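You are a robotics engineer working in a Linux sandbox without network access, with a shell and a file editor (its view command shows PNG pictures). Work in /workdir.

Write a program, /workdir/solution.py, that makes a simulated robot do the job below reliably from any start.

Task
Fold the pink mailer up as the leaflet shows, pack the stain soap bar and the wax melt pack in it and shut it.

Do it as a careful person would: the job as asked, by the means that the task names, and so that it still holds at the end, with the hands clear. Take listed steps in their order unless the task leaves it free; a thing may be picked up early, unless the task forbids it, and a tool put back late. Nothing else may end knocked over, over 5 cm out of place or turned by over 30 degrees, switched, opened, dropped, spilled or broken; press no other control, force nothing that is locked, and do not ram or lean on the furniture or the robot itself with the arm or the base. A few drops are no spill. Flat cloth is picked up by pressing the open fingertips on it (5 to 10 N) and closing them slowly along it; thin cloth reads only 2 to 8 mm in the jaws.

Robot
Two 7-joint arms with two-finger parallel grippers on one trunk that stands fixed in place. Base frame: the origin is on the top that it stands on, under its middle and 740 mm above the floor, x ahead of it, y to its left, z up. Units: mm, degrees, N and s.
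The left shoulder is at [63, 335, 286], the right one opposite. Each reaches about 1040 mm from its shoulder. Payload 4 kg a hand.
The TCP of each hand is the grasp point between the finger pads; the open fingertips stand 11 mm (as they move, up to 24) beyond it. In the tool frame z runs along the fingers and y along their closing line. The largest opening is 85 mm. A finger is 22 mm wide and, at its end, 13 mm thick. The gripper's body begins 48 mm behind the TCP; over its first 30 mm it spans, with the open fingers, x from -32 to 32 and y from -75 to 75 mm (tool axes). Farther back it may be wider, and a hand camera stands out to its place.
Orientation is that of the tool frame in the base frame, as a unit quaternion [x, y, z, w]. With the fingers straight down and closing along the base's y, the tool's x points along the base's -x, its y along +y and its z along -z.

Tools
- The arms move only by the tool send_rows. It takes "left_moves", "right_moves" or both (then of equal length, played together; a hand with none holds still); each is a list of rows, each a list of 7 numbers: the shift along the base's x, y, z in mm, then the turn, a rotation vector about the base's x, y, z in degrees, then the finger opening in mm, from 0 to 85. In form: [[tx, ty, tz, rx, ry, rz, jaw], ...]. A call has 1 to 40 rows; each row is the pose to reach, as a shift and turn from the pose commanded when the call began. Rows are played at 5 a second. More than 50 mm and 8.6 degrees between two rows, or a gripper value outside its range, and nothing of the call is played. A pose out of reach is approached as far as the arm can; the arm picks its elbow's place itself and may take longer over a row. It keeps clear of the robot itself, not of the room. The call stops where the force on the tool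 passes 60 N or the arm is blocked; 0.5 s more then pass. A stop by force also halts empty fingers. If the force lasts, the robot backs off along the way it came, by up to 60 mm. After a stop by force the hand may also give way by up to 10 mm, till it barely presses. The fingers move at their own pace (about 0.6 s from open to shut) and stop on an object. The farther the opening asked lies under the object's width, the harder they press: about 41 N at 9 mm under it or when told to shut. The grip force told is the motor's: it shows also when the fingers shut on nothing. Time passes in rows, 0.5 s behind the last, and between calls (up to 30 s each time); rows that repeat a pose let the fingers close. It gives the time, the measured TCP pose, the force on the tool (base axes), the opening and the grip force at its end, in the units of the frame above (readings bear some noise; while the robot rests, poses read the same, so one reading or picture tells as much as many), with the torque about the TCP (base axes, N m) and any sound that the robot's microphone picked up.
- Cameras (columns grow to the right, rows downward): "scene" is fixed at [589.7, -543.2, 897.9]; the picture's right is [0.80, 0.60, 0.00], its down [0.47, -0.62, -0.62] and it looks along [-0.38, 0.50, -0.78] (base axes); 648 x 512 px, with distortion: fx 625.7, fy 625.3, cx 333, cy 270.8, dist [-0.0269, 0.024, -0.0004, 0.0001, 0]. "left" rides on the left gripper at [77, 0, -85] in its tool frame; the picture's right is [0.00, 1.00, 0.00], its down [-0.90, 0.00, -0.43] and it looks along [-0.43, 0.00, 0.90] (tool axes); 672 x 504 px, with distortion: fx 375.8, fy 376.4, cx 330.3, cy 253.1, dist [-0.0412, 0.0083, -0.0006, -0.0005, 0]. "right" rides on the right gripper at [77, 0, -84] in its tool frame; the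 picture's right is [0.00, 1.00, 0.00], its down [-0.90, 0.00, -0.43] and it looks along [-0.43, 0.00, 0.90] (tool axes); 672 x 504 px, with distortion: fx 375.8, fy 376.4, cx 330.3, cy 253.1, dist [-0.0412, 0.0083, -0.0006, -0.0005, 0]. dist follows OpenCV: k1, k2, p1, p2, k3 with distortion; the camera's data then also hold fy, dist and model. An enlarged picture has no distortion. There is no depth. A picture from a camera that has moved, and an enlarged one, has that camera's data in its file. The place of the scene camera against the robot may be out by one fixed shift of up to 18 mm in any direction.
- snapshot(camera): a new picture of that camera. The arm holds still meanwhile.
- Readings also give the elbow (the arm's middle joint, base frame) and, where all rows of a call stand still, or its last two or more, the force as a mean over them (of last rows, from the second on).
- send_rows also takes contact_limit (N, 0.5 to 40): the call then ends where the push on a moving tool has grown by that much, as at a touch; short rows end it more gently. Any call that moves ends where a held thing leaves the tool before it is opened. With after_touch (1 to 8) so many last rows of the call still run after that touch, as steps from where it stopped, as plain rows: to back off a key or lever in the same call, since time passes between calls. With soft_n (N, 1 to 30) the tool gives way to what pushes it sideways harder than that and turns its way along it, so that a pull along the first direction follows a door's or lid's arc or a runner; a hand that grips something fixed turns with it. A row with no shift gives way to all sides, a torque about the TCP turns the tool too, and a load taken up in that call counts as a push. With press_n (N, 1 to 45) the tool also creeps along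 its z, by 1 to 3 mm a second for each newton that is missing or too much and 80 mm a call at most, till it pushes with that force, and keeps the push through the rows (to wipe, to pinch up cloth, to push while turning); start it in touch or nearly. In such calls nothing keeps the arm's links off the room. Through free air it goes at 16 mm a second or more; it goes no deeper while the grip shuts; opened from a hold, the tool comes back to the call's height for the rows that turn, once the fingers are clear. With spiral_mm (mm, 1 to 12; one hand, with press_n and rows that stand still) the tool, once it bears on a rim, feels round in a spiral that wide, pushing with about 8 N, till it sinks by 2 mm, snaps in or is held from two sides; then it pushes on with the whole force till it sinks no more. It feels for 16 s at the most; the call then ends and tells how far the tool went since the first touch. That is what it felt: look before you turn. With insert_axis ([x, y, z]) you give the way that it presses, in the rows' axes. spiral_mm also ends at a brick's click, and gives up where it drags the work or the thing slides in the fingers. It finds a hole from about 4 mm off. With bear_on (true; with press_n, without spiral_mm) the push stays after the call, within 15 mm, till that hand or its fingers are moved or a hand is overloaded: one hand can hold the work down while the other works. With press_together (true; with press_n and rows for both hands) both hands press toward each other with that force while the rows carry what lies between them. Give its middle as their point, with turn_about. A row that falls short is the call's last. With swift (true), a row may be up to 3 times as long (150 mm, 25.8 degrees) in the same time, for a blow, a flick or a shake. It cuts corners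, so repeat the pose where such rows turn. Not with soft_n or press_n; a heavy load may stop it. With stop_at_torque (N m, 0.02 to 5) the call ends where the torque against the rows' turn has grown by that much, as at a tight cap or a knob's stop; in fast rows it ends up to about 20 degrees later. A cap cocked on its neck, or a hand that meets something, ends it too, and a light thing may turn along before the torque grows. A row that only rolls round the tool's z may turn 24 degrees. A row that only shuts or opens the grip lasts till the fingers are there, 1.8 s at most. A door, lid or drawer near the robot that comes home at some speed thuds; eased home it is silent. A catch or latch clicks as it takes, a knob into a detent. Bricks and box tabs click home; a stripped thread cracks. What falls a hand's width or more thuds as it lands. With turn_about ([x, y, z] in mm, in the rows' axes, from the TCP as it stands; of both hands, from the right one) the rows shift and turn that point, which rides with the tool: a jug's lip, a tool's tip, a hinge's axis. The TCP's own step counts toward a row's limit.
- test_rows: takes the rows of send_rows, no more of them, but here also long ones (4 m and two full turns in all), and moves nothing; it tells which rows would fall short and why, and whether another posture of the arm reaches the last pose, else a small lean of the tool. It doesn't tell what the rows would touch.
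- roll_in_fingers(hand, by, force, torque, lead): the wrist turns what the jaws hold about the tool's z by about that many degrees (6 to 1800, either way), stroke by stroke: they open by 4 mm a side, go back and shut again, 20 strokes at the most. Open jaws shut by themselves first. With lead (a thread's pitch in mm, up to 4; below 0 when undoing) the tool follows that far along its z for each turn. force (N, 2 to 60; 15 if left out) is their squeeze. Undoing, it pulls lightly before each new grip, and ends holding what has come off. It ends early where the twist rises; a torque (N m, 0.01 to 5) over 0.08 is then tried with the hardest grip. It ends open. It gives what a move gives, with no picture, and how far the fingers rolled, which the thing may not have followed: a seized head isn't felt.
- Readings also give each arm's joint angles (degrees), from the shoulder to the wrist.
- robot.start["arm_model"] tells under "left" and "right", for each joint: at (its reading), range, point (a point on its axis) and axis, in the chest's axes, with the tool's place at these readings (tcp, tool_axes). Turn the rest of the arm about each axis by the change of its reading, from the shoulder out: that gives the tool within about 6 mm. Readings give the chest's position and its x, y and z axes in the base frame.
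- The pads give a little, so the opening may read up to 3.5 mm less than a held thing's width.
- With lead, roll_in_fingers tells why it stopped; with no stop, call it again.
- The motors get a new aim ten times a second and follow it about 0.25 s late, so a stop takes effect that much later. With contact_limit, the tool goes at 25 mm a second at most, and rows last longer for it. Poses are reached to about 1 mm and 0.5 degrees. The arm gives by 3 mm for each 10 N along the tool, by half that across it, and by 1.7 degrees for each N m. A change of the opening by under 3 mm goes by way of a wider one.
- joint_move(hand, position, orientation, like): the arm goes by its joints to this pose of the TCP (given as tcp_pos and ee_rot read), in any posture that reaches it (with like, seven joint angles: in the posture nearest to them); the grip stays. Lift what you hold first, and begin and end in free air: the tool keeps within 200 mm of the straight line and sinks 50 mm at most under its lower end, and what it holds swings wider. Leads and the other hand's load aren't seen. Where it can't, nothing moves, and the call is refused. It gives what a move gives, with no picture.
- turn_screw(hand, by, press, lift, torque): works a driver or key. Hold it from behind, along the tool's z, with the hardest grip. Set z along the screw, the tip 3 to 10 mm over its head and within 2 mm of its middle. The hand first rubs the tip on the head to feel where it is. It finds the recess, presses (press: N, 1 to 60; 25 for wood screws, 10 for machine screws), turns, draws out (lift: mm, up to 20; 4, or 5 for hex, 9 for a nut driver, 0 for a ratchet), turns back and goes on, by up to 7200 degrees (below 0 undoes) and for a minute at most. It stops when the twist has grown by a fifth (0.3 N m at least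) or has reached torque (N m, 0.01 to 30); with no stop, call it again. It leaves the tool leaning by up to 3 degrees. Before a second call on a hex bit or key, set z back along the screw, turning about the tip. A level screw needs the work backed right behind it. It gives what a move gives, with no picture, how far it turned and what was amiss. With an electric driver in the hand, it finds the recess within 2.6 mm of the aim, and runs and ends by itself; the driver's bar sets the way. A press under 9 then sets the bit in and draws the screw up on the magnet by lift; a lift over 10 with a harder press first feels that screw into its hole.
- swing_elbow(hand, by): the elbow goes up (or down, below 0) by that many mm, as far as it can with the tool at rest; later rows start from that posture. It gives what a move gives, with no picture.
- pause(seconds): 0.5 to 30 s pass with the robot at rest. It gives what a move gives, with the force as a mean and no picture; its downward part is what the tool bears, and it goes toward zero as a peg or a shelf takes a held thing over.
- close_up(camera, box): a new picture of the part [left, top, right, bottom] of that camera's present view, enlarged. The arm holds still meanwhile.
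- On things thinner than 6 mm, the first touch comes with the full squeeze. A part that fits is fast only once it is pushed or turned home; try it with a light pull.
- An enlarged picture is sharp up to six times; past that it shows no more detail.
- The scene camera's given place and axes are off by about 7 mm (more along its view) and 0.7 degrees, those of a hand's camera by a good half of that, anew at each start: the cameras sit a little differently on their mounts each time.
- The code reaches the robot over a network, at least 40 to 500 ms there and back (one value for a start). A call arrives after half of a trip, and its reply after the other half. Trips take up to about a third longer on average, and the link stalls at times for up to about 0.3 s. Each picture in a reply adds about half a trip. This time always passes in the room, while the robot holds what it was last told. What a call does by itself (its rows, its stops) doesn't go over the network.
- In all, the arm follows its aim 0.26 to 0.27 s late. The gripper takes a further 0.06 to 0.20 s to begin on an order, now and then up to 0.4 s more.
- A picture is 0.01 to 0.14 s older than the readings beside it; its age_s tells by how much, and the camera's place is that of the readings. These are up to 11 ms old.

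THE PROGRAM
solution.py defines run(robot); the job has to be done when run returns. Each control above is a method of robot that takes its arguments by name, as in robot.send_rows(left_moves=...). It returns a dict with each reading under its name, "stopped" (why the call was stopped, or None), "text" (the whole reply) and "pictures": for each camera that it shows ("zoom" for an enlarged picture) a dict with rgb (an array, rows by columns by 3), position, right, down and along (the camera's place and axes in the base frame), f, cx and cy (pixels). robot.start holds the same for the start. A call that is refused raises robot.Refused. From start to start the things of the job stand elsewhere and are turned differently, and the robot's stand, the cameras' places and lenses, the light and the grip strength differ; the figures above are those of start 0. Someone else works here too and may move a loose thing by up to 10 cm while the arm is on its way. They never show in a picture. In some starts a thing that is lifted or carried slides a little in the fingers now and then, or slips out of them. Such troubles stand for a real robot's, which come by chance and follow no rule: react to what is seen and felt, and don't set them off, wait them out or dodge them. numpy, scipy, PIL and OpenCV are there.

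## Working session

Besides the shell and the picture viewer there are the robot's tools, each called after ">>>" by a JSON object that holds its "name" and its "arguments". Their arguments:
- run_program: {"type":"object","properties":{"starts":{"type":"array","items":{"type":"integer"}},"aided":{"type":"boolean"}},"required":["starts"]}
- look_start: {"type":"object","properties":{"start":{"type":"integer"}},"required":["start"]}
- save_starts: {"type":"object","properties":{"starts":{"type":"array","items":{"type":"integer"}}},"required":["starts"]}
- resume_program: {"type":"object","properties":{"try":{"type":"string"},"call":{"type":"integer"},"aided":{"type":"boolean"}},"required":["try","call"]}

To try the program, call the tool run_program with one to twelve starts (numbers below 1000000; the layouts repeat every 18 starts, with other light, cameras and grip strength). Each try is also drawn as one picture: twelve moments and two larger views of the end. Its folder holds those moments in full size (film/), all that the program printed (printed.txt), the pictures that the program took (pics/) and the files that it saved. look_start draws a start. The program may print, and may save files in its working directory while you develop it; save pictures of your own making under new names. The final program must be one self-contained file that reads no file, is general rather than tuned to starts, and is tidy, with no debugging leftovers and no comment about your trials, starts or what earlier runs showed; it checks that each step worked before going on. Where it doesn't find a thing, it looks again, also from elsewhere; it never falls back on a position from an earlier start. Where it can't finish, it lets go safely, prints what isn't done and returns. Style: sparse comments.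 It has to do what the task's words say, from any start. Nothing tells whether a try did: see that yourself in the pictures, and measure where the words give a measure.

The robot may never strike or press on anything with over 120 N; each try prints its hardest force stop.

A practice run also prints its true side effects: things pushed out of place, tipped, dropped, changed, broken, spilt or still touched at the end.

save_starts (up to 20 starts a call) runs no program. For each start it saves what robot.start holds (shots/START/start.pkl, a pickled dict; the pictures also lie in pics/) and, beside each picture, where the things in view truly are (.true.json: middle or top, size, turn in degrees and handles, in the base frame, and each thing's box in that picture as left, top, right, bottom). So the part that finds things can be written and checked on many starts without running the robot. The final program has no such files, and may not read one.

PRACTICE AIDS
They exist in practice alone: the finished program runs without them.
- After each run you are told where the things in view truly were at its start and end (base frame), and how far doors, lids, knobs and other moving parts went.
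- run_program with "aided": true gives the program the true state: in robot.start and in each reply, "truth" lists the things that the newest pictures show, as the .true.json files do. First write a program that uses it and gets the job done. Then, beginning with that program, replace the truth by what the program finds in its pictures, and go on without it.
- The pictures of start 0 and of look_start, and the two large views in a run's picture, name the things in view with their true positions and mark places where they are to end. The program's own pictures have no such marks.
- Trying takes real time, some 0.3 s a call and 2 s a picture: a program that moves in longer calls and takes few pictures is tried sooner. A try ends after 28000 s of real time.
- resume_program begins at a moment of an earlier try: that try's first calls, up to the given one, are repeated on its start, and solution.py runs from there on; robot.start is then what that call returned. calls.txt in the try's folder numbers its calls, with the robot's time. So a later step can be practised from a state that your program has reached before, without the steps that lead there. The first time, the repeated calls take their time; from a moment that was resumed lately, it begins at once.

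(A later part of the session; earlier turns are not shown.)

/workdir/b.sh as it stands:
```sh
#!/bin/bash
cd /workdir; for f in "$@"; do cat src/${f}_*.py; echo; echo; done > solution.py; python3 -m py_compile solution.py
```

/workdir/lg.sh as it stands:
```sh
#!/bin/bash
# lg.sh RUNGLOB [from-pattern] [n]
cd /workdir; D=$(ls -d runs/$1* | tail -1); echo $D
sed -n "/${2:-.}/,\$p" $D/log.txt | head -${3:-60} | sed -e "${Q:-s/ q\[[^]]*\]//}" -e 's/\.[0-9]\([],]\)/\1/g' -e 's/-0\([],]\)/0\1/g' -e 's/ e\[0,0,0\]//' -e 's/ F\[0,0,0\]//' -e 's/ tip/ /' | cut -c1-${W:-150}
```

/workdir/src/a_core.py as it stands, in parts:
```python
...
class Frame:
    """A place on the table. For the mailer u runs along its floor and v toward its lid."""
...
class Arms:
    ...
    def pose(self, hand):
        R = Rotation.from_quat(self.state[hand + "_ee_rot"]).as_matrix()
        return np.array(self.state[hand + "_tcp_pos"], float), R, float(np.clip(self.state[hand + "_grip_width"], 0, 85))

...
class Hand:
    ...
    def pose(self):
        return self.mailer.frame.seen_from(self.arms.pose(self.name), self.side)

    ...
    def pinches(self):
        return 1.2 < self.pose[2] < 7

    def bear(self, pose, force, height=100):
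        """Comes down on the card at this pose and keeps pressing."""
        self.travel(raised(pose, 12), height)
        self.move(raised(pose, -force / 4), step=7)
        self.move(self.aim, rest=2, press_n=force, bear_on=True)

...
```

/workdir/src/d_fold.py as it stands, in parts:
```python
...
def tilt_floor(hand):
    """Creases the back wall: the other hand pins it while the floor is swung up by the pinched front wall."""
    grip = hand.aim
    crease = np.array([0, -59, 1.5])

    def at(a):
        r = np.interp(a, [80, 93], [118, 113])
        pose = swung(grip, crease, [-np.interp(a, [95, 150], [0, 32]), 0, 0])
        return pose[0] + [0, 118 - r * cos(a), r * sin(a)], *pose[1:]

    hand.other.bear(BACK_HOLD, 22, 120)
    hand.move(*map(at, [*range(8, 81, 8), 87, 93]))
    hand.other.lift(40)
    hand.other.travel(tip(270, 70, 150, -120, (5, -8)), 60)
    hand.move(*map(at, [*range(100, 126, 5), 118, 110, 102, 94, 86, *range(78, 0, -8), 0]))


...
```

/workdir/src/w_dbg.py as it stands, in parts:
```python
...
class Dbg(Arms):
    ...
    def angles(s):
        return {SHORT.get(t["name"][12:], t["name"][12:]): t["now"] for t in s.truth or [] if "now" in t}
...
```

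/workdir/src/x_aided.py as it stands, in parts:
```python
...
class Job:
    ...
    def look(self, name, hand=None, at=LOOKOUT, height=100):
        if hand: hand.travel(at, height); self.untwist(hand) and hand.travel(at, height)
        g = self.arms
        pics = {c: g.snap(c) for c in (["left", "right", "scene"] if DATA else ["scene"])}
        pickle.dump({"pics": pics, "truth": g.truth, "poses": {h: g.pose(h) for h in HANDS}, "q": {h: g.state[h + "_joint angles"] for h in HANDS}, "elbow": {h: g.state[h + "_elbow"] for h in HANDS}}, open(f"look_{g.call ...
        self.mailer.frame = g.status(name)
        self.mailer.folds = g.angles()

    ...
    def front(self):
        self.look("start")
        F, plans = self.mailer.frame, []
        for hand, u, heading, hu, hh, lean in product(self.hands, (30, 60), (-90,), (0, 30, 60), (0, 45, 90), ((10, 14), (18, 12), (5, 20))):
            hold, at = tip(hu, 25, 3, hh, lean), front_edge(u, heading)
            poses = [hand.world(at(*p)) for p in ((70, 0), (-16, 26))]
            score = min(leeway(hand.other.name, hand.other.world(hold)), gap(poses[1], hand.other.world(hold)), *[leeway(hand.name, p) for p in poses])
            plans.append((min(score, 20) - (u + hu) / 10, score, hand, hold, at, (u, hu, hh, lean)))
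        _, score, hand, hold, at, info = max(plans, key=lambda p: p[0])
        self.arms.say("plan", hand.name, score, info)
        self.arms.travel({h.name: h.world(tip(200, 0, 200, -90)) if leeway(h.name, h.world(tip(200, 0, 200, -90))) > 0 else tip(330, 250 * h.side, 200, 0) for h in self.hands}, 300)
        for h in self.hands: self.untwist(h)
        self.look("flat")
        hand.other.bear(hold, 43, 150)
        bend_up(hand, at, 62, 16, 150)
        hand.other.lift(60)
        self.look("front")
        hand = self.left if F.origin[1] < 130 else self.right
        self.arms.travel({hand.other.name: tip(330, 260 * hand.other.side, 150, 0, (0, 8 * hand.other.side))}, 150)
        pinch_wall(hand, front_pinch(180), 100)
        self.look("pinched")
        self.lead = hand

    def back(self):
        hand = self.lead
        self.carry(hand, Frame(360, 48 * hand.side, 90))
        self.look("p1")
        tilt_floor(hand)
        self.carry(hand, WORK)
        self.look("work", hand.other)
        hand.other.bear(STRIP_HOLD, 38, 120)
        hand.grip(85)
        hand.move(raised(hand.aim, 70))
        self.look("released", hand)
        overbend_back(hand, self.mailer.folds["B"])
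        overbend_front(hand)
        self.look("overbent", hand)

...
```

>>> {"name": "run_program", "arguments": {"starts": [10,9,0], "aided": true}}

```text
start 10: the program ran to its end; ended at 99 s after 51 calls; force stops 0; side effects: gift box left inner is still touched; picture: runs/064_start10/film.png
truly, at the start (base frame, mm): pink mailer middle [214.0, 93.0, 2.0], turned 112.0 degrees; stain soap bar middle [166.0, 394.0, 10.0], turned -157.0 degrees; pink mailer inside top [210.0, 92.0, 3.0], turned 112.0 degrees; wax melt pack middle [89.0, -202.0, 10.0], turned -3.0 degrees; pink mailer left front ear middle [343.0, 15.0, 2.0], turned to -0.0 degrees (shut 90.0, open 0.0); pink mailer front wall middle [298.0, 128.0, 2.0], turned to 0.0 degrees (shut 90.0, open 0.0); pink mailer left outer wall middle [264.0, -27.0, 2.0], turned to -0.0 degrees (shut 90.0, open 0.0); pink mailer left wall top middle [277.0, -59.0, 2.0], turned to 0.0 degrees (shut 90.0, open 0.0); pink mailer left inner wall middle [290.0, -91.0, 2.0], turned to 0.0 degrees (shut 90.0, open 0.0); pink mailer left back ear middle [178.0, -53.0, 2.0], turned to 0.0 degrees (shut 90.0, open 0.0); pink mailer right front ear middle [250.0, 239.0, 2.0], turned to -0.0 degrees (shut 90.0, open 0.0); pink mailer back wall middle [130.0, 59.0, 2.0], turned to -0.0 degrees (shut 90.0, open 0.0); pink mailer right outer wall middle [165.0, 213.0, 2.0], turned to -0.0 degrees (shut 90.0, open 0.0); pink mailer right wall top middle [151.0, 246.0, 2.0], turned to 0.0 degrees (shut 90.0, open 0.0); pink mailer left lid wing middle [90.0, -77.0, 2.0], turned to 0.0 degrees (shut 90.0, open 0.0)
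truly, at the end (base frame, mm): pink mailer middle [297.0, 0.0, 2.0], turned 90.0 degrees; stain soap bar middle [166.0, 394.0, 10.0], turned -157.0 degrees; pink mailer inside top [293.0, 0.0, 3.0], turned 90.0 degrees; wax melt pack middle [89.0, -202.0, 10.0], turned -3.0 degrees; pink mailer left inner wall middle [297.0, -200.0, 1.0], turned to 1.4 degrees (shut 90.0, open 0.0); pink mailer left wall top middle [297.0, -165.0, 1.0], turned to -1.0 degrees (shut 90.0, open 0.0); pink mailer left outer wall middle [297.0, -130.0, 2.0], turned to -0.4 degrees (shut 90.0, open 0.0); pink mailer left front ear middle [379.0, -122.0, 21.0], turned to 0.0 degrees (shut 90.0, open 0.0); pink mailer left back ear middle [218.0, -121.0, 25.0], turned to 0.6 degrees (shut 90.0, open 0.0); pink mailer right inner wall middle [297.0, 199.0, 2.0], turned to 0.0 degrees (shut 90.0, open 0.0); pink mailer right wall top middle [297.0, 164.0, 2.0], turned to 0.0 degrees (shut 90.0, open 0.0); pink mailer right front ear middle [380.0, 121.0, 21.0], turned to 0.0 degrees (shut 90.0, open 0.0); pink mailer right outer wall middle [297.0, 130.0, 2.0], turned to 0.1 degrees (shut 90.0, open 0.0); pink mailer left lid wing middle [157.0, -110.0, 92.0], turned to 0.4 degrees (shut 90.0, open 0.0); pink mailer right back ear middle [218.0, 121.0, 24.0], turned to 0.1 degrees (shut 90.0, open 0.0); pink mailer right lid wing middle [158.0, 110.0, 92.0], turned to 0.0 degrees (shut 90.0, open 0.0)
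truly, parts that move: pink mailer left front ear turns from 90 (shut) to 0 (open) degrees: -0 at the start, -0 to -0 on the way, 0 at the end; pink mailer front wall turns from 90 (shut) to 0 (open) degrees: 0 at the start, -1.1 to 119.6 on the way, 39.7 at the end; pink mailer left outer wall turns from 90 (shut) to 0 (open) degrees: -0 at the start, -0.4 to 0.8 on the way, -0.4 at the end; pink mailer left wall top turns from 90 (shut) to 0 (open) degrees: 0 at the start, -1.1 to 0 on the way, -1 at the end; pink mailer left inner wall turns from 90 (shut) to 0 (open) degrees: 0 at the start, 0 to 1.5 on the way, 1.4 at the end; pink mailer left back ear turns from 90 (shut) to 0 (open) degrees: 0 at the start, 0 to 0.6 on the way, 0.6 at the end; pink mailer right front ear turns from 90 (shut) to 0 (open) degrees: -0 at the start, -0 to -0 on the way, 0 at the end; pink mailer back wall turns from 90 (shut) to 0 (open) degrees: -0 at the start, -0.7 to 91.9 on the way, 48.1 at the end
CRASH    getattr(job, stage)()
    ~~~~~~~~~~~~~~~~~~~^^
  File "solution.py", line 703, in back
    overbend_back(hand, self.mailer.folds["B"])
                        ~~~~~~~~~~~~~~~~~^^^^^
KeyError: 'B'

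start 9: the program ran to its end; ended at 31 s after 18 calls; force stops 1, the hardest at 60 N; side effects: gift box is still touched; picture: runs/064_start9/film.png
truly, at the start (base frame, mm): pink mailer middle [229.0, 4.0, 2.0], turned 75.0 degrees; stain soap bar middle [178.0, 354.0, 10.0], turned -17.0 degrees; wax melt pack middle [69.0, -220.0, 10.0], turned -32.0 degrees; pink mailer left front ear middle [283.0, -136.0, 2.0], turned to -0.0 degrees (shut 90.0, open 0.0); pink mailer front wall middle [316.0, -20.0, 2.0], turned to 0.0 degrees (shut 90.0, open 0.0); pink mailer right inner wall middle [281.0, 196.0, 2.0], turned to 0.0 degrees (shut 90.0, open 0.0); pink mailer right wall top middle [272.0, 163.0, 2.0], turned to 0.0 degrees (shut 90.0, open 0.0); pink mailer right front ear middle [346.0, 97.0, 2.0], turned to -0.0 degrees (shut 90.0, open 0.0); pink mailer left outer wall middle [195.0, -122.0, 2.0], turned to -0.0 degrees (shut 90.0, open 0.0); pink mailer left wall top middle [186.0, -155.0, 2.0], turned to 0.0 degrees (shut 90.0, open 0.0); pink mailer left inner wall middle [177.0, -188.0, 2.0], turned to 0.0 degrees (shut 90.0, open 0.0); pink mailer right outer wall middle [263.0, 129.0, 2.0], turned to -0.0 degrees (shut 90.0, open 0.0)
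truly, at the end (base frame, mm): pink mailer middle [225.0, 6.0, 2.0], turned 75.0 degrees; stain soap bar middle [178.0, 354.0, 10.0], turned -17.0 degrees; pink mailer inside top [221.0, 7.0, 3.0], turned 75.0 degrees; wax melt pack middle [69.0, -220.0, 10.0], turned -32.0 degrees; pink mailer front wall middle [312.0, -17.0, 2.0], turned to 0.8 degrees (shut 90.0, open 0.0); pink mailer back wall middle [137.0, 28.0, 2.0], turned to 0.0 degrees (shut 90.0, open 0.0); pink mailer right front ear middle [342.0, 100.0, 2.0], turned to 0.0 degrees (shut 90.0, open 0.0); pink mailer left outer wall middle [192.0, -120.0, 2.0], turned to 0.2 degrees (shut 90.0, open 0.0); pink mailer left back ear middle [108.0, -89.0, 2.0], turned to 0.0 degrees (shut 90.0, open 0.0); pink mailer right outer wall middle [258.0, 131.0, 2.0], turned to 0.2 degrees (shut 90.0, open 0.0); pink mailer right back ear middle [169.0, 145.0, 2.0], turned to 0.2 degrees (shut 90.0, open 0.0); pink mailer lid middle [51.0, 51.0, 2.0], turned to -0.0 degrees (shut 90.0, open 0.0); pink mailer left front ear middle [281.0, -134.0, 2.0], turned to 0.0 degrees (shut 90.0, open 0.0); pink mailer left wall top middle [184.0, -154.0, 2.0], turned to -0.0 degrees (shut 90.0, open 0.0); pink mailer right wall top middle [267.0, 165.0, 2.0], turned to -0.0 degrees (shut 90.0, open 0.0); pink mailer left lid wing middle [23.0, -56.0, 2.0], turned to -0.0 degrees (shut 90.0, open 0.0)
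truly, parts that move: pink mailer left front ear turns from 90 (shut) to 0 (open) degrees: -0 at the start, -0 to -0 on the way, 0 at the end; pink mailer front wall turns from 90 (shut) to 0 (open) degrees: 0 at the start, 0 to 0.8 on the way, 0.8 at the end; pink mailer right inner wall turns from 90 (shut) to 0 (open) degrees: 0 at the start, 0 to 0 on the way, 0 at the end; pink mailer right wall top turns from 90 (shut) to 0 (open) degrees: 0 at the start, 0 to 0 on the way, -0 at the end; pink mailer right front ear turns from 90 (shut) to 0 (open) degrees: -0 at the start, -0 to -0 on the way, 0 at the end; pink mailer left outer wall turns from 90 (shut) to 0 (open) degrees: -0 at the start, -0 to 0.2 on the way, 0.2 at the end; pink mailer left wall top turns from 90 (shut) to 0 (open) degrees: 0 at the start, 0 to 0 on the way, -0 at the end; pink mailer left inner wall turns from 90 (shut) to 0 (open) degrees: 0 at the start, 0 to 0 on the way, 0 at the end
FAILED front the left hand was stopped (stopped in row 3 (right hand): the force on the tool passed its limit at 60 N (the readings are from after the stop); the commanded pose is now the measured one)

start 0: the program ran to its end; ended at 85 s after 51 calls; force stops 0; side effects: gift box left inner is still touched; picture: runs/064_start0/film.png
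truly, at the start (base frame, mm): pink mailer middle [222.0, -108.0, 2.0], turned 119.0 degrees; stain soap bar middle [91.0, 199.0, 10.0], turned 8.0 degrees; pink mailer inside top [218.0, -110.0, 3.0], turned 119.0 degrees; wax melt pack middle [199.0, -401.0, 10.0], turned 131.0 degrees; pink mailer left front ear middle [358.0, -171.0, 2.0], turned to -0.0 degrees (shut 90.0, open 0.0); pink mailer front wall middle [301.0, -65.0, 2.0], turned to 0.0 degrees (shut 90.0, open 0.0); pink mailer left inner wall middle [318.0, -283.0, 2.0], turned to 0.0 degrees (shut 90.0, open 0.0); pink mailer right front ear middle [241.0, 41.0, 2.0], turned to -0.0 degrees (shut 90.0, open 0.0); pink mailer left outer wall middle [284.0, -222.0, 2.0], turned to -0.0 degrees (shut 90.0, open 0.0); pink mailer left wall top middle [301.0, -253.0, 2.0], turned to 0.0 degrees (shut 90.0, open 0.0)
truly, at the end (base frame, mm): pink mailer middle [297.0, 1.0, 2.0], turned 90.0 degrees; stain soap bar middle [91.0, 199.0, 10.0], turned 8.0 degrees; pink mailer inside top [293.0, 1.0, 3.0], turned 90.0 degrees; wax melt pack middle [199.0, -401.0, 10.0], turned 131.0 degrees; pink mailer left inner wall middle [296.0, -198.0, 1.0], turned to 1.3 degrees (shut 90.0, open 0.0); pink mailer left wall top middle [297.0, -164.0, 1.0], turned to -1.1 degrees (shut 90.0, open 0.0); pink mailer left outer wall middle [297.0, -129.0, 2.0], turned to -0.1 degrees (shut 90.0, open 0.0); pink mailer left front ear middle [378.0, -121.0, 23.0], turned to 0.0 degrees (shut 90.0, open 0.0); pink mailer left back ear middle [218.0, -120.0, 25.0], turned to 0.7 degrees (shut 90.0, open 0.0); pink mailer right inner wall middle [298.0, 200.0, 2.0], turned to 0.0 degrees (shut 90.0, open 0.0); pink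 mailer right wall top middle [298.0, 166.0, 2.0], turned to 0.0 degrees (shut 90.0, open 0.0); pink mailer right front ear middle [379.0, 122.0, 22.0], turned to 0.0 degrees (shut 90.0, open 0.0); pink mailer right outer wall middle [298.0, 131.0, 2.0], turned to 0.0 degrees (shut 90.0, open 0.0); pink mailer left lid wing middle [158.0, -109.0, 93.0], turned to 0.3 degrees (shut 90.0, open 0.0); pink mailer right back ear middle [219.0, 122.0, 24.0], turned to 0.4 degrees (shut 90.0, open 0.0); pink mailer right lid wing middle [159.0, 112.0, 93.0], turned to 0.1 degrees (shut 90.0, open 0.0)
truly, parts that move: pink mailer left front ear turns from 90 (shut) to 0 (open) degrees: -0 at the start, -0 to -0 on the way, 0 at the end; pink mailer front wall turns from 90 (shut) to 0 (open) degrees: 0 at the start, 0 to 109.4 on the way, 44 at the end; pink mailer left inner wall turns from 90 (shut) to 0 (open) degrees: 0 at the start, 0 to 1.4 on the way, 1.3 at the end; pink mailer right front ear turns from 90 (shut) to 0 (open) degrees: -0 at the start, -0 to -0 on the way, 0 at the end; pink mailer left outer wall turns from 90 (shut) to 0 (open) degrees: -0 at the start, -0.2 to 1.2 on the way, -0.1 at the end; pink mailer left wall top turns from 90 (shut) to 0 (open) degrees: 0 at the start, -1.1 to 0 on the way, -1.1 at the end; pink mailer right inner wall turns from 90 (shut) to 0 (open) degrees: 0 at the start, 0 to 0 on the way, 0 at the end; pink mailer right wall top turns from 90 (shut) to 0 (open) degrees: 0 at the start, 0 to 0 on the way, 0 at the end
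CRASH    getattr(job, stage)()
    ~~~~~~~~~~~~~~~~~~~^^
  File "solution.py", line 703, in back
    overbend_back(hand, self.mailer.folds["B"])
                        ~~~~~~~~~~~~~~~~~^^^^^
KeyError: 'B'
```

```bash
cd /workdir && Q='s/xx//' ./lg.sh 064_start10 '#9' 34; ./lg.sh 064_start0 '#11' 9; ./lg.sh 064_start9 '#11' 5
```

```text
runs/064_start10
#9 t18 r [0,25,5] e[0,0,13] F[-6,4,31] w0.0 q[84,36,10,128,43,0,128] 
#10 t19 r [0,25,5] e[0,0,13] F[-8,6,39] w0.0 q[84,36,9,127,43,0,128] 
#11 t21 l [31,-141,14] w0.0 q[42,32,17,131,-26,20,-26] 
#12 t24 l [29,-133,0] e[0,-7,3] F[2,-11,7] w0.0 q[42,33,14,133,-28,15,-25] 
#13 t26 l [29,-109,50] e[0,-6,2] F[2,-10,9] w0.0 q[53,24,23,134,-22,24,-34] F=52
#14 t28 l [30,-139,2] w0.0 q[42,34,16,132,-30,18,-22] F=22
#15 t31 l [29,-57,26] e[0,-3,0] F[1,-6,0] w0.0 q[59,27,20,139,-30,17,-35] F=120
#16 t33 l [30,-116,90] w0.0 q[57,19,30,130,-17,34,-37] F=60
#17 t35 r [-9,38,45] e[1,0,-17] w0.0 q[78,29,0,129,42,8,128] 
  == front #20 F=60 [213, 92] 112.2 tilt 0
#21 t44 r [-371,25,150] w0.0 q[29,7,26,129,-15,46,9] 
#22 t48 l [30,-73,17] w69.9 q[43,30,2,138,-5,12,32] 
#23 t50 l [29,-59,12] e[0,0,2] F[0,0,6] w2.8 q[44,29,2,139,-6,12,30] F=89
  == pinched #26 F=89 [212, 93] 112.1 tilt 0
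###### back 26
#27 t54 l [30,-59,11] e[0,0,1] F[0,1,2] w2.8 q[33,40,-3,107,3,33,52] 
  == p1 #30 F=90 [360, 48] 90.3 tilt 1
#31 t62 r [-55,94,15] F[1,0,0] w0.0 q[107,44,49,141,48,-19,49] 
#32 t64 r [-56,94,6] e[0,0,8] F[-3,2,25] w0.0 q[107,46,50,142,46,-23,50] 
#33 t65 r [-56,94,6] e[0,0,8] F[-3,1,23] w0.0 q[107,46,50,142,46,-23,50] 
#34 t68 l [19,22,130] e[1,0,7] F[4,1,12] w2.8 q[42,17,-6,118,3,44,40] F=-1 B=92
#35 t70 r [-80,-10,34] e[0,0,-8] w0.0 q[110,38,50,143,48,-16,49] 
#36 t75 r [-197,-186,150] w0.0 q[4,10,-13,126,-6,51,17] 
#37 t80 l [29,-59,11] e[0,0,1] F[0,0,4] w2.8 q[27,41,-12,107,14,34,43] F=90 B=48
#38 t82 l [29,-59,12] e[0,-1,1] F[1,-1,5] w2.8 q[38,39,-11,110,13,31,33] 
#39 t84 r [-189,-22,121] w0.0 q[9,18,-9,122,-11,48,-10] 
  == work #42 B=48 F=90 [297, 0] 90.0 tilt 0
#43 t87 r [-182,0,15] w0.0 q[11,31,-11,135,-14,17,-8] 
#44 t89 r [-182,0,3] e[0,0,9] F[-1,3,29] w0.0 q[12,33,-11,136,-14,14,-8] 
#45 t90 r [-182,0,3] e[0,0,9] F[-1,4,37] w0.0 q[12,33,-12,136,-14,13,-8] 
#46 t92 l [30,-58,23] F[0,0,1] w85.1 q[38,39,-11,111,13,31,33] F=50
#47 t94 l [29,-57,93] w84.8 q[36,31,-14,108,10,42,35] F=40
#48 t98 l [189,-25,120] w0.2 q[21,18,5,122,-16,49,-4] 
  == released #51  [297, 0] 90.0 tilt 0
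runs/064_start0
#11 t20 r [-29,-141,14] F[-1,0,0] w0.6 
#12 t22 r [-30,-133,0] e[0,-7,2] F[0,-8,3] w0.6 
#13 t24 r [-29,-111,48] e[0,-6,2] F[-3,-8,4] w0.6 F=49
#14 t26 r [-28,-141,2] w0.6 F=20
#15 t29 r [-28,-62,27] e[0,-4,1] F[-2,-5,1] w0.6 F=109
#16 t31 r [-28,-120,90] w0.6 F=54
#17 t32 l [10,33,42] e[0,-2,-20] F[0,1,0] w0.0 
  == front #20 F=54 [218, -110] 118.8 tilt 0
#21 t35 r [-185,-26,150] w0.6 
runs/064_start9
#11 t22 r [-1,26,5] e[-1,0,13] F[-8,0,34] w0.0 
#12 t23 r [-1,26,5] e[-1,0,13] F[-10,0,42] w0.0 
#13 t27 l [30,-138,14] e[0,2,0] w0.0 
#14 t29 l [30,-133,0] e[0,-7,3] F[0,-9,2] w0.0 
#15 t30 l [30,-136,0] e[1,-30,-45] w0.0 
```

```bash
cd /workdir && for r in 018 019 020; do echo $r $(grep -c . runs/$r*/log.txt); done; ./lg.sh 020 . 30 | cut -c1-110; ./lg.sh 021 . 24 | cut -c1-110
```

```text
018 23
019 51
020 24
runs/020_start10
  ==  #1 F=89 [229.6  99] 113.0 tilt 0
#2 t36 l [30,-60,26] e[0,-1,-6] F[0,1,2] w3.5 F=88
#3 t39 l [29,-59,26] e[2,-2,-6] F[0,1,1] w3.4 
  ==  #3 F=89 [378.  53.] 90.0 tilt 0
#4 t46 r [-56,96,16] F[-1,0,0] w0.0 
#5 t48 r [-55,96,7] e[0,1,9] F[-5,3,23] w0.0 
#6 t49 r [-55,96,6] e[0,0,9] F[-5,2,22] w0.0 
#7 t52 l [19,22,142] e[3,0,-3] F[3,0,5] w2.9 F=-0 B=92
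  == a0 #8 B=92 L=1 [317.2  52] 45.0 tilt 92
#9 t54 r [-78,-10,31] e[0,0,-8] w0.0 
#11 t65 r [-182,-186,132] e[0,0,-8] w0.0 
#12 t67 l [-1,41,124] e[0,0,-4] F[0,0,3] w3.1 F=-10 B=115
#13 t68 l [3,44,97] e[0,0,-4] F[-1,0,4] w2.8 F=-19 B=135
  == a1 #14 F=-19 B=135 [255.   55] 60.0 tilt 136
#15 t70 l [1,48,79] e[0,0,-4] F[-1,1,8] w2.8 F=-26 L=10 B=138 ro=-2 rbe=-2
  == a2 #16 F=-26 L=10 B=138 ro=-2 rbe=-2 [245.5  55] 60.0 tilt 149
#17 t74 l [28,-6,140] e[1,-2,-7] w2.8 F=6 B=79
  == a3 #18 F=6 B=79 [337.6  54] 88.7 tilt 84
#19 t77 l [28,-59,25] e[1,-1,-6] w3.3 F=80 ro=0 B=62 rbe=-0
  == a4 #20 F=80 B=62 [378.8  53] 90.3 tilt 9
#21 t80 l [28,-59,26] e[2,-2,-6] F[0,0,1] w2.8 L=0
#22 t82 l [28,-73,38] e[2,-1,-7] w85.0 F=37
#23 t83 l [27,-73,99] e[1,-1,-6] w85.0 
  == a5 #24 F=37 B=63 [250.8   0] 90.0 tilt 0
runs/021_start10
#2 t80 l [28,-59,26] F[0,-1,1] w2.7 F=88 B=62 L=6
  ==  #2 F=88 B=62 L=6 [283.   0] 90.0 tilt 1
#3 t85 r [-182,1,15] e[0,1,0] F[0,-1,0] w0.0 
#4 t87 r [-182,-1,2] e[0,0,8] F[0,2,26] w0.0 
#5 t88 r [-182,-1,2] e[0,0,8] F[0,3,36] w0.0 
#6 t90 l [29,-60,38] w84.6 F=48
#7 t91 l [29,-59,98] w84.6 
  ==  #7 li=1 F=48 B=62 L=6 [282.2  0] 90.0 tilt 0
#8 t98 l [65,186,235] w0.1 
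#9 t99 l [65,186,185] F[-1,0,0] w0.1 
  == a0 #10 li=1 lt=-1 L=6 B=62 F=48 [283.  -1.] 90.0 tilt 0
#11 t102 l [20,-14,180] F[0,0,1] w0.1 L=10 B=108
  ==  #11 li=1 lt=-1 L=10 B=108 F=48 [283.  -1.] 90.0 tilt 0
#12 t104 l [21,-14,110] F[0,1,0] w0.1 B=121
  ==  #12 li=1 lt=-1 L=11 B=121 F=48 [283.  -1.] 90.0 tilt 0
#13 t105 l [19,13,47] e[0,0,2] F[0,0,6] w0.1 B=137 L=11 lbe=-2 rbe=-2
  ==  #13 li=1 lt=-1 B=137 L=11 lbe=-2 F=48 rbe=-2 [283.   0] 90.0 tilt 0
#14 t107 l [17,21,33] e[-2,0,8] F[0,2,22] w0.1 B=143 L=9 lbe=-10 rbe=-10
  == a1 #15 li=1 lt=-1 B=144 L=9 lbe=-12 rbe=-12 F=48 [283.   0] 90.0 tilt 0
#16 t111 l [40,101,260] w0.1 lbe=-4 B=81 rbe=-4
  == a2 #17 li=1 lt=-1 lbe=-4 L=8 B=81 F=48 rbe=-4 [283.  -1.] 90.0 tilt 0
#18 t116 l [-45,-137,20] e[0,-1,0] w0.1 
#19 t118 l [-45,-75,46] e[0,-1,0] F[0,-2,0] w0.1 li=2 F=87 lo=-2
  ==  #19 li=2 F=87 lo=-2 lbe=-4 B=81 L=8 [283.   0] 90.0 tilt 0
```

```bash
cd /workdir && python3 - <<'E'
s=open('src/d_fold.py').read()
s=s.replace("[*range(100, 126, 5), 118, 110, 102,","[*range(100, 141, 5), 133, 126, 118, 110, 102,")
open('src/d_fold.py','w').write(s)
s=open('src/x_aided.py').read()
s=s.replace("((10, 14), (18, 12), (5, 20))","((10, 8), (18, 5), (10, 14))").replace("bear(hold, 43, 150)","bear(hold, 35, 150)").replace("self.mailer.folds = g.angles()","self.mailer.folds = {**self.mailer.folds, **g.angles()}").replace('self.mailer.folds["B"]','self.mailer.folds.get("B", 58)').replace("Frame(360, 48","Frame(370, 52")
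s=s.replace("- (u + hu) / 10,","- (u + hu) / 10 - lean[1] / 2,")
open('src/x_aided.py','w').write(s)
s=open('src/a_core.py').read()
s=s.replace("return 1.2 < self.pose[2] < 7","return 1.5 < self.pose[2] < 7")
open('src/a_core.py','w').write(s)
E
./b.sh a d w x; for s in 10 9 0; do echo "== $s"; python3 dev/fake.py $s 2>&1 | tail -20 | cut -c1-200; grep plan /tmp/fake/log.txt; done
```

```text
== 10
call 16 right leeway -15 d 286 [ -79.  -17. -179.] go travel
calls 211 clock 454
plan left 23.83458153114377 (30, 30, 45, (18, 5))
== 9
call 1 left leeway -7 d 526 [  0.  79. 176.] go travel
call 11 right leeway -9 d 260 [ -44.   -5. -177.] go move
call 12 right leeway -8 d 279 [  -3.   20. -176.] go travel
call 16 right leeway -15 d 286 [ -79.  -17. -179.] go travel
call 153 right leeway 0 d 245 [25. 35. -7.] go travel
call 157 right leeway 0 d 245 [23. 36. -5.] go travel
calls 211 clock 463
plan left 22.693332319337117 (60, 0, 45, (18, 5))
== 0
call 16 right leeway -15 d 286 [ -79.  -17. -179.] go travel
calls 211 clock 459
plan right 22.186783079774116 (30, 30, 45, (18, 5))
```

>>> {"name": "run_program", "arguments": {"starts": [10,9,0], "aided": true}}

```text
start 10: the program ran to its end; ended at 347 s after 170 calls; force stops 1, the hardest at 61 N; side effects: gift box is still touched; gift box left inner is still touched; picture: runs/065_start10/film.png
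truly, at the start (base frame, mm): pink mailer middle [214.0, 93.0, 2.0], turned 112.0 degrees; stain soap bar middle [166.0, 394.0, 10.0], turned -157.0 degrees; pink mailer inside top [210.0, 92.0, 3.0], turned 112.0 degrees; wax melt pack middle [89.0, -202.0, 10.0], turned -3.0 degrees; pink mailer left front ear middle [343.0, 15.0, 2.0], turned to -0.0 degrees (shut 90.0, open 0.0); pink mailer front wall middle [298.0, 128.0, 2.0], turned to 0.0 degrees (shut 90.0, open 0.0); pink mailer left outer wall middle [264.0, -27.0, 2.0], turned to -0.0 degrees (shut 90.0, open 0.0); pink mailer left wall top middle [277.0, -59.0, 2.0], turned to 0.0 degrees (shut 90.0, open 0.0); pink mailer left inner wall middle [290.0, -91.0, 2.0], turned to 0.0 degrees (shut 90.0, open 0.0); pink mailer left back ear middle [178.0, -53.0, 2.0], turned to 0.0 degrees (shut 90.0, open 0.0); pink mailer right front ear middle [250.0, 239.0, 2.0], turned to -0.0 degrees (shut 90.0, open 0.0); pink mailer back wall middle [130.0, 59.0, 2.0], turned to -0.0 degrees (shut 90.0, open 0.0); pink mailer right outer wall middle [165.0, 213.0, 2.0], turned to -0.0 degrees (shut 90.0, open 0.0); pink mailer right wall top middle [151.0, 246.0, 2.0], turned to 0.0 degrees (shut 90.0, open 0.0); pink mailer left lid wing middle [90.0, -77.0, 2.0], turned to 0.0 degrees (shut 90.0, open 0.0)
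truly, at the end (base frame, mm): pink mailer middle [305.0, 16.0, 16.0], turned 94.0 degrees; stain soap bar middle [166.0, 394.0, 10.0], turned -157.0 degrees; pink mailer inside top [301.0, 16.0, 18.0], turned 94.0 degrees; wax melt pack middle [89.0, -202.0, 10.0], turned -3.0 degrees; pink mailer left inner wall middle [316.0, -135.0, 92.0], turned to -6.4 degrees (shut 90.0, open 0.0); pink mailer left wall top middle [316.0, -138.0, 58.0], turned to 78.6 degrees (shut 90.0, open 0.0); pink mailer left outer wall middle [314.0, -110.0, 43.0], turned to 13.4 degrees (shut 90.0, open 0.0); pink mailer front wall middle [367.0, 26.0, 47.0], turned to 83.3 degrees (shut 90.0, open 0.0); pink mailer back wall middle [245.0, 17.0, 48.0], turned to 88.8 degrees (shut 90.0, open 0.0); pink mailer left front ear middle [354.0, -85.0, 65.0], turned to 53.6 degrees (shut 90.0, open 0.0); pink mailer right inner wall middle [298.0, 112.0, 35.0], turned to 96.3 degrees (shut 90.0, open 0.0); pink mailer left back ear middle [278.0, -82.0, 62.0], turned to 74.5 degrees (shut 90.0, open 0.0); pink mailer right outer wall middle [298.0, 118.0, 33.0], turned to 89.6 degrees (shut 90.0, open 0.0); pink mailer right wall top middle [298.0, 120.0, 65.0], turned to 83.0 degrees (shut 90.0, open 0.0); pink mailer lid middle [242.0, 30.0, 135.0], turned to -0.4 degrees (shut 90.0, open 0.0); pink mailer right lid wing middle [234.0, 139.0, 119.0], turned to 0.1 degrees (shut 90.0, open 0.0)
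truly, parts that move: pink mailer left front ear turns from 90 (shut) to 0 (open) degrees: -0 at the start, -11.3 to 133.8 on the way, 53.6 at the end; pink mailer front wall turns from 90 (shut) to 0 (open) degrees: 0 at the start, -1.7 to 143.7 on the way, 83.3 at the end; pink mailer left outer wall turns from 90 (shut) to 0 (open) degrees: -0 at the start, -0.3 to 13.6 on the way, 13.4 at the end; pink mailer left wall top turns from 90 (shut) to 0 (open) degrees: 0 at the start, -1.2 to 79 on the way, 78.6 at the end; pink mailer left inner wall turns from 90 (shut) to 0 (open) degrees: 0 at the start, -6.5 to 97.6 on the way, -6.4 at the end; pink mailer left back ear turns from 90 (shut) to 0 (open) degrees: 0 at the start, -9.5 to 153.3 on the way, 74.5 at the end; pink mailer right front ear turns from 90 (shut) to 0 (open) degrees: -0 at the start, -11.3 to 133.5 on the way, 89.5 at the end; pink mailer back wall turns from 90 (shut) to 0 (open) degrees: -0 at the start, -0 to 142 on the way, 88.8 at the end
FAILED side2 the right hand was stopped (stopped in row 14 (left hand): the force on the tool passed its limit at 61 N (the readings are from after the stop); the commanded pose is now the measured one)

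start 9: the program ran to its end; ended at 421 s after 227 calls; force stops 0; side effects: none; picture: runs/065_start9/film.png
truly, at the start (base frame, mm): pink mailer middle [229.0, 4.0, 2.0], turned 75.0 degrees; stain soap bar middle [178.0, 354.0, 10.0], turned -17.0 degrees; wax melt pack middle [69.0, -220.0, 10.0], turned -32.0 degrees; pink mailer left front ear middle [283.0, -136.0, 2.0], turned to -0.0 degrees (shut 90.0, open 0.0); pink mailer front wall middle [316.0, -20.0, 2.0], turned to 0.0 degrees (shut 90.0, open 0.0); pink mailer right inner wall middle [281.0, 196.0, 2.0], turned to 0.0 degrees (shut 90.0, open 0.0); pink mailer right wall top middle [272.0, 163.0, 2.0], turned to 0.0 degrees (shut 90.0, open 0.0); pink mailer right front ear middle [346.0, 97.0, 2.0], turned to -0.0 degrees (shut 90.0, open 0.0); pink mailer left outer wall middle [195.0, -122.0, 2.0], turned to -0.0 degrees (shut 90.0, open 0.0); pink mailer left wall top middle [186.0, -155.0, 2.0], turned to 0.0 degrees (shut 90.0, open 0.0); pink mailer left inner wall middle [177.0, -188.0, 2.0], turned to 0.0 degrees (shut 90.0, open 0.0); pink mailer right outer wall middle [263.0, 129.0, 2.0], turned to -0.0 degrees (shut 90.0, open 0.0)
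truly, at the end (base frame, mm): pink mailer middle [308.0, 0.0, 2.0], turned 91.0 degrees; stain soap bar middle [304.0, 26.0, 13.0], turned 1.0 degrees; pink mailer inside top [304.0, 0.0, 3.0], turned 91.0 degrees; wax melt pack middle [67.0, -219.0, 10.0], turned -33.0 degrees; pink mailer right wall top middle [305.0, 95.0, 64.0], turned to 91.7 degrees (shut 90.0, open 0.0); pink mailer right lid wing middle [238.0, 109.0, 122.0], turned to 0.1 degrees (shut 90.0, open 0.0); pink mailer right front ear middle [341.0, 96.0, 34.0], turned to 89.5 degrees (shut 90.0, open 0.0); pink mailer right outer wall middle [305.0, 99.0, 33.0], turned to 89.5 degrees (shut 90.0, open 0.0); pink mailer right inner wall middle [306.0, 91.0, 33.0], turned to 87.6 degrees (shut 90.0, open 0.0); pink mailer lid middle [241.0, -2.0, 122.0], turned to -0.8 degrees (shut 90.0, open 0.0); pink mailer left lid wing middle [243.0, -112.0, 122.0], turned to -1.3 degrees (shut 90.0, open 0.0); pink mailer front wall middle [369.0, 1.0, 33.0], turned to 85.0 degrees (shut 90.0, open 0.0); pink mailer tuck flap middle [213.0, -2.0, 193.0], turned to -56.2 degrees (shut 90.0, open 0.0); pink mailer back wall middle [247.0, -1.0, 33.0], turned to 86.8 degrees (shut 90.0, open 0.0); pink mailer left back ear middle [276.0, -96.0, 33.0], turned to 89.5 degrees (shut 90.0, open 0.0); pink mailer left wall top middle [310.0, -95.0, 65.0], turned to 86.8 degrees (shut 90.0, open 0.0)
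truly, parts that move: pink mailer left front ear turns from 90 (shut) to 0 (open) degrees: -0 at the start, -10.6 to 169.9 on the way, 89.5 at the end; pink mailer front wall turns from 90 (shut) to 0 (open) degrees: 0 at the start, -0.8 to 143.4 on the way, 85 at the end; pink mailer right inner wall turns from 90 (shut) to 0 (open) degrees: 0 at the start, -6 to 110.3 on the way, 87.6 at the end; pink mailer right wall top turns from 90 (shut) to 0 (open) degrees: 0 at the start, -2.8 to 93.1 on the way, 91.7 at the end; pink mailer right front ear turns from 90 (shut) to 0 (open) degrees: -0 at the start, -10.6 to 134 on the way, 89.5 at the end; pink mailer left outer wall turns from 90 (shut) to 0 (open) degrees: -0 at the start, -0.2 to 90.4 on the way, 89.5 at the end; pink mailer left wall top turns from 90 (shut) to 0 (open) degrees: 0 at the start, -2.9 to 92.3 on the way, 86.8 at the end; pink mailer left inner wall turns from 90 (shut) to 0 (open) degrees: 0 at the start, -9.7 to 109.2 on the way, 92.6 at the end
FAILED pack the right hand was stopped (stopped in row 2 (right hand): the held thing left the tool; the commanded pose is now the measured one)

start 0: the program ran to its end; ended at 330 s after 170 calls; force stops 1, the hardest at 63 N; side effects: gift box right side is still touched; gift box right inner is still touched; gift box left inner is still touched; picture: runs/065_start0/film.png
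truly, at the start (base frame, mm): pink mailer middle [222.0, -108.0, 2.0], turned 119.0 degrees; stain soap bar middle [91.0, 199.0, 10.0], turned 8.0 degrees; pink mailer inside top [218.0, -110.0, 3.0], turned 119.0 degrees; wax melt pack middle [199.0, -401.0, 10.0], turned 131.0 degrees; pink mailer left front ear middle [358.0, -171.0, 2.0], turned to -0.0 degrees (shut 90.0, open 0.0); pink mailer front wall middle [301.0, -65.0, 2.0], turned to 0.0 degrees (shut 90.0, open 0.0); pink mailer left inner wall middle [318.0, -283.0, 2.0], turned to 0.0 degrees (shut 90.0, open 0.0); pink mailer right front ear middle [241.0, 41.0, 2.0], turned to -0.0 degrees (shut 90.0, open 0.0); pink mailer left outer wall middle [284.0, -222.0, 2.0], turned to -0.0 degrees (shut 90.0, open 0.0); pink mailer left wall top middle [301.0, -253.0, 2.0], turned to 0.0 degrees (shut 90.0, open 0.0)
truly, at the end (base frame, mm): pink mailer middle [283.0, -27.0, 21.0], turned 88.0 degrees; stain soap bar middle [91.0, 199.0, 10.0], turned 8.0 degrees; wax melt pack middle [199.0, -401.0, 10.0], turned 131.0 degrees; pink mailer left inner wall middle [278.0, -176.0, 98.0], turned to -20.7 degrees (shut 90.0, open 0.0); pink mailer right inner wall middle [287.0, 69.0, 37.0], turned to 98.6 degrees (shut 90.0, open 0.0); pink mailer right outer wall middle [287.0, 75.0, 34.0], turned to 90.4 degrees (shut 90.0, open 0.0); pink mailer right front ear middle [323.0, 71.0, 36.0], turned to 90.0 degrees (shut 90.0, open 0.0); pink mailer left wall top middle [278.0, -181.0, 64.0], turned to 95.6 degrees (shut 90.0, open 0.0); pink mailer right wall top middle [287.0, 77.0, 66.0], turned to 81.9 degrees (shut 90.0, open 0.0); pink mailer right back ear middle [251.0, 74.0, 36.0], turned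 to 90.0 degrees (shut 90.0, open 0.0); pink mailer left outer wall middle [279.0, -153.0, 50.0], turned to 10.0 degrees (shut 90.0, open 0.0); pink mailer left front ear middle [324.0, -134.0, 73.0], turned to 43.7 degrees (shut 90.0, open 0.0); pink mailer left back ear middle [242.0, -122.0, 73.0], turned to 67.7 degrees (shut 90.0, open 0.0); pink mailer front wall middle [346.0, -23.0, 51.0], turned to 83.4 degrees (shut 90.0, open 0.0); pink mailer left lid wing middle [208.0, -111.0, 160.0], turned to -1.3 degrees (shut 90.0, open 0.0); pink mailer back wall middle [221.0, -19.0, 52.0], turned to 83.7 degrees (shut 90.0, open 0.0)
truly, parts that move: pink mailer left front ear turns from 90 (shut) to 0 (open) degrees: -0 at the start, -10.1 to 134.2 on the way, 43.7 at the end; pink mailer front wall turns from 90 (shut) to 0 (open) degrees: 0 at the start, -0.6 to 143.2 on the way, 83.4 at the end; pink mailer left inner wall turns from 90 (shut) to 0 (open) degrees: 0 at the start, -20.7 to 93.5 on the way, -20.7 at the end; pink mailer right front ear turns from 90 (shut) to 0 (open) degrees: -0 at the start, -10.1 to 134.4 on the way, 90 at the end; pink mailer left outer wall turns from 90 (shut) to 0 (open) degrees: -0 at the start, -16.2 to 11.2 on the way, 10 at the end; pink mailer left wall top turns from 90 (shut) to 0 (open) degrees: 0 at the start, -1.3 to 95.7 on the way, 95.6 at the end; pink mailer right inner wall turns from 90 (shut) to 0 (open) degrees: 0 at the start, -7.8 to 121.3 on the way, 98.6 at the end; pink mailer right wall top turns from 90 (shut) to 0 (open) degrees: 0 at the start, -2.6 to 92.9 on the way, 81.9 at the end
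FAILED side2 the right hand was stopped (stopped in row 14 (left hand): the force on the tool passed its limit at 63 N (the readings are from after the stop); the commanded pose is now the measured one)
```

```bash
cd /workdir; for s in 10 9 0; do echo "-- $s"; grep "==\|UNTW\|SOUND" runs/065_start$s/log.txt | tail -n +4 | sed 's/ tilt 0//; s/  == //; s/\.[0-9]\([],]\)/\1/g' | cut -c1-150; done
```

```text
-- 10
pinched #26 F=89 [212, 92] 113.0
p1 #30 F=90 [371, 52] 90.0
work #42 B=54 F=89 [295, 0] 90.0
released #51  [295, 0] 90.0
overbent #63  [299, 1] 88.9
ears1 #79 rbe=69 rfe=69 [299, 1] 88.9
ears2 #91 lbe=69 lfe=69 rbe=69 rfe=69 [300, 1] 88.9
held1 #99 B=69 F=71 lbe=69 lfe=69 rfe=68 [300, 1] 88.9
creased1 #118 B=66 F=66 lbe=69 lfe=69 rbe=69 rfe=68 ri=28 rt=62 [300, -1] 88.9
clamped #126 F=89 lbe=69 lfe=68 rbe=69 rfe=68 ri=30 rt=60 [300, -1] 88.9
rolled1 #137 lbe=69 lfe=69 rfe=90 ri=103 ro=90 rt=76 [299, -2] 88.9
   SOUND 139 heard: click, click
seated1 #145 B=88 F=90 lfe=67 rbe=90 rfe=90 ri=87 ro=90 rt=92 [299, -2] 88.9
held2 #158 B=89 F=90 lbe=74 rbe=90 ri=87 ro=90 rt=92 [307, 1] 94.8
failed #170 B=89 F=83 lbe=74 lfe=54 li=-6 lo=13 lt=79 ri=96 ro=90 rt=83 [305, 16] 94.0 tilt 9
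-- 9
front #22 F=55 [227, 3] 76.1
pinched #28 F=90 [225, 2] 76.1
p1 #32 F=90 [370, 52] 90.0 tilt 1
work #44 B=55 F=90 [295, 0] 90.0
released #53  [295, 0] 90.0
overbent #65  [298, 0] 89.2
ears1 #81 rbe=68 rfe=69 [298, 0] 89.2
ears2 #93 lbe=68 lfe=69 rbe=68 rfe=68 [299, 0] 89.2
held1 #101 B=68 F=71 lbe=68 lfe=69 rfe=68 [299, 0] 89.2
creased1 #120 B=66 F=66 lbe=68 lfe=69 rbe=68 rfe=68 ri=24 ro=3 rt=64 [299, -1] 89.2
clamped #128 lbe=68 lfe=70 rbe=68 rfe=68 ri=25 ro=3 rt=63 [299, -1] 89.2
rolled1 #139 lbe=68 lfe=68 rfe=90 ri=109 ro=90 rt=70 [298, -4] 89.2
   SOUND 141 heard: click, click
seated1 #146 B=87 F=88 lfe=66 rbe=90 rfe=90 ri=90 ro=90 rt=90 [298, -4] 89.2
held2 #159 B=87 F=85 lbe=90 lfe=89 rbe=90 ri=89 ro=90 rt=90 [304, -5] 90.0
creased2 #180 F=85 lbe=90 lfe=89 li=26 lt=64 rfe=90 ri=88 ro=90 rt=93 [303, -4] 90.0
rolled2 #191 lbe=90 lfe=90 li=106 lo=90 lt=73 rbe=90 rfe=90 ri=87 ro=90 rt=93 [303, -4] 89.7
   SOUND 193 heard: click, click
tray #199 lbe=90 lfe=90 li=93 lo=90 lt=87 rbe=90 rfe=90 ri=87 ro=90 rt=92 [306, -6] 90.8
over #204 B=87 F=85 T=-56 lfe=90 li=93 lo=90 lt=87 rbe=90 ro=90 [306, -6] 90.8
packed #216 lbe=90 lfe=90 li=93 lo=90 lt=87 rbe=90 rfe=90 ri=88 ro=90 rt=92 [307, 0] 91.1
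over #221 B=87 F=85 T=-56 lbe=90 lt=87 rfe=90 ri=88 ro=90 rt=92 [307, 0] 91.1
failed #227 B=87 F=85 T=-56 lbe=90 lt=87 rfe=90 ri=88 ro=90 rt=92 [307, 0] 91.1
-- 0
pinched #26 F=90 [217, -109] 117.9
p1 #30 F=91 [370, 52] 90.0 tilt 2
work #42 B=55 F=90 [296, 0] 90.0
released #51  [296, 0] 90.0
overbent #63 F=73 [300, 0] 88.9
ears1 #79 rbe=68 rfe=69 [300, 0] 88.9
ears2 #91 lbe=68 lfe=68 rbe=68 rfe=69 [300, 0] 88.9
held1 #99 B=68 F=69 lbe=68 lfe=68 rfe=69 [300, 0] 88.9
creased1 #118 B=65 F=66 lbe=68 lfe=68 rbe=68 rfe=69 ri=21 rt=68 [300, -0] 89.2
clamped #126 F=91 lbe=67 lfe=67 rbe=68 rfe=69 ri=24 rt=66 [300, -0] 88.9
rolled1 #138 B=82 F=82 lbe=54 lfe=49 li=3 lo=11 lt=4 rfe=89 ri=100 ro=89 rt=58 [300, 16] 89.2 tilt 18
seated1 #145 F=82 lbe=50 lfe=42 rbe=90 rfe=90 ri=118 ro=90 rt=61 [291, 14] 90.0 tilt 23
held2 #158 B=83 F=83 lbe=68 lfe=42 lo=-4 rbe=90 rfe=90 ri=111 ro=90 rt=69 [286, -43] 90.3 tilt 2
   SOUND 160 heard: click, click
failed #170 B=84 F=83 lbe=68 lfe=44 li=-21 lo=10 lt=96 rbe=90 rfe=90 ri=99 ro=90 rt=82 [283, -26] 88.0 tilt 11
```

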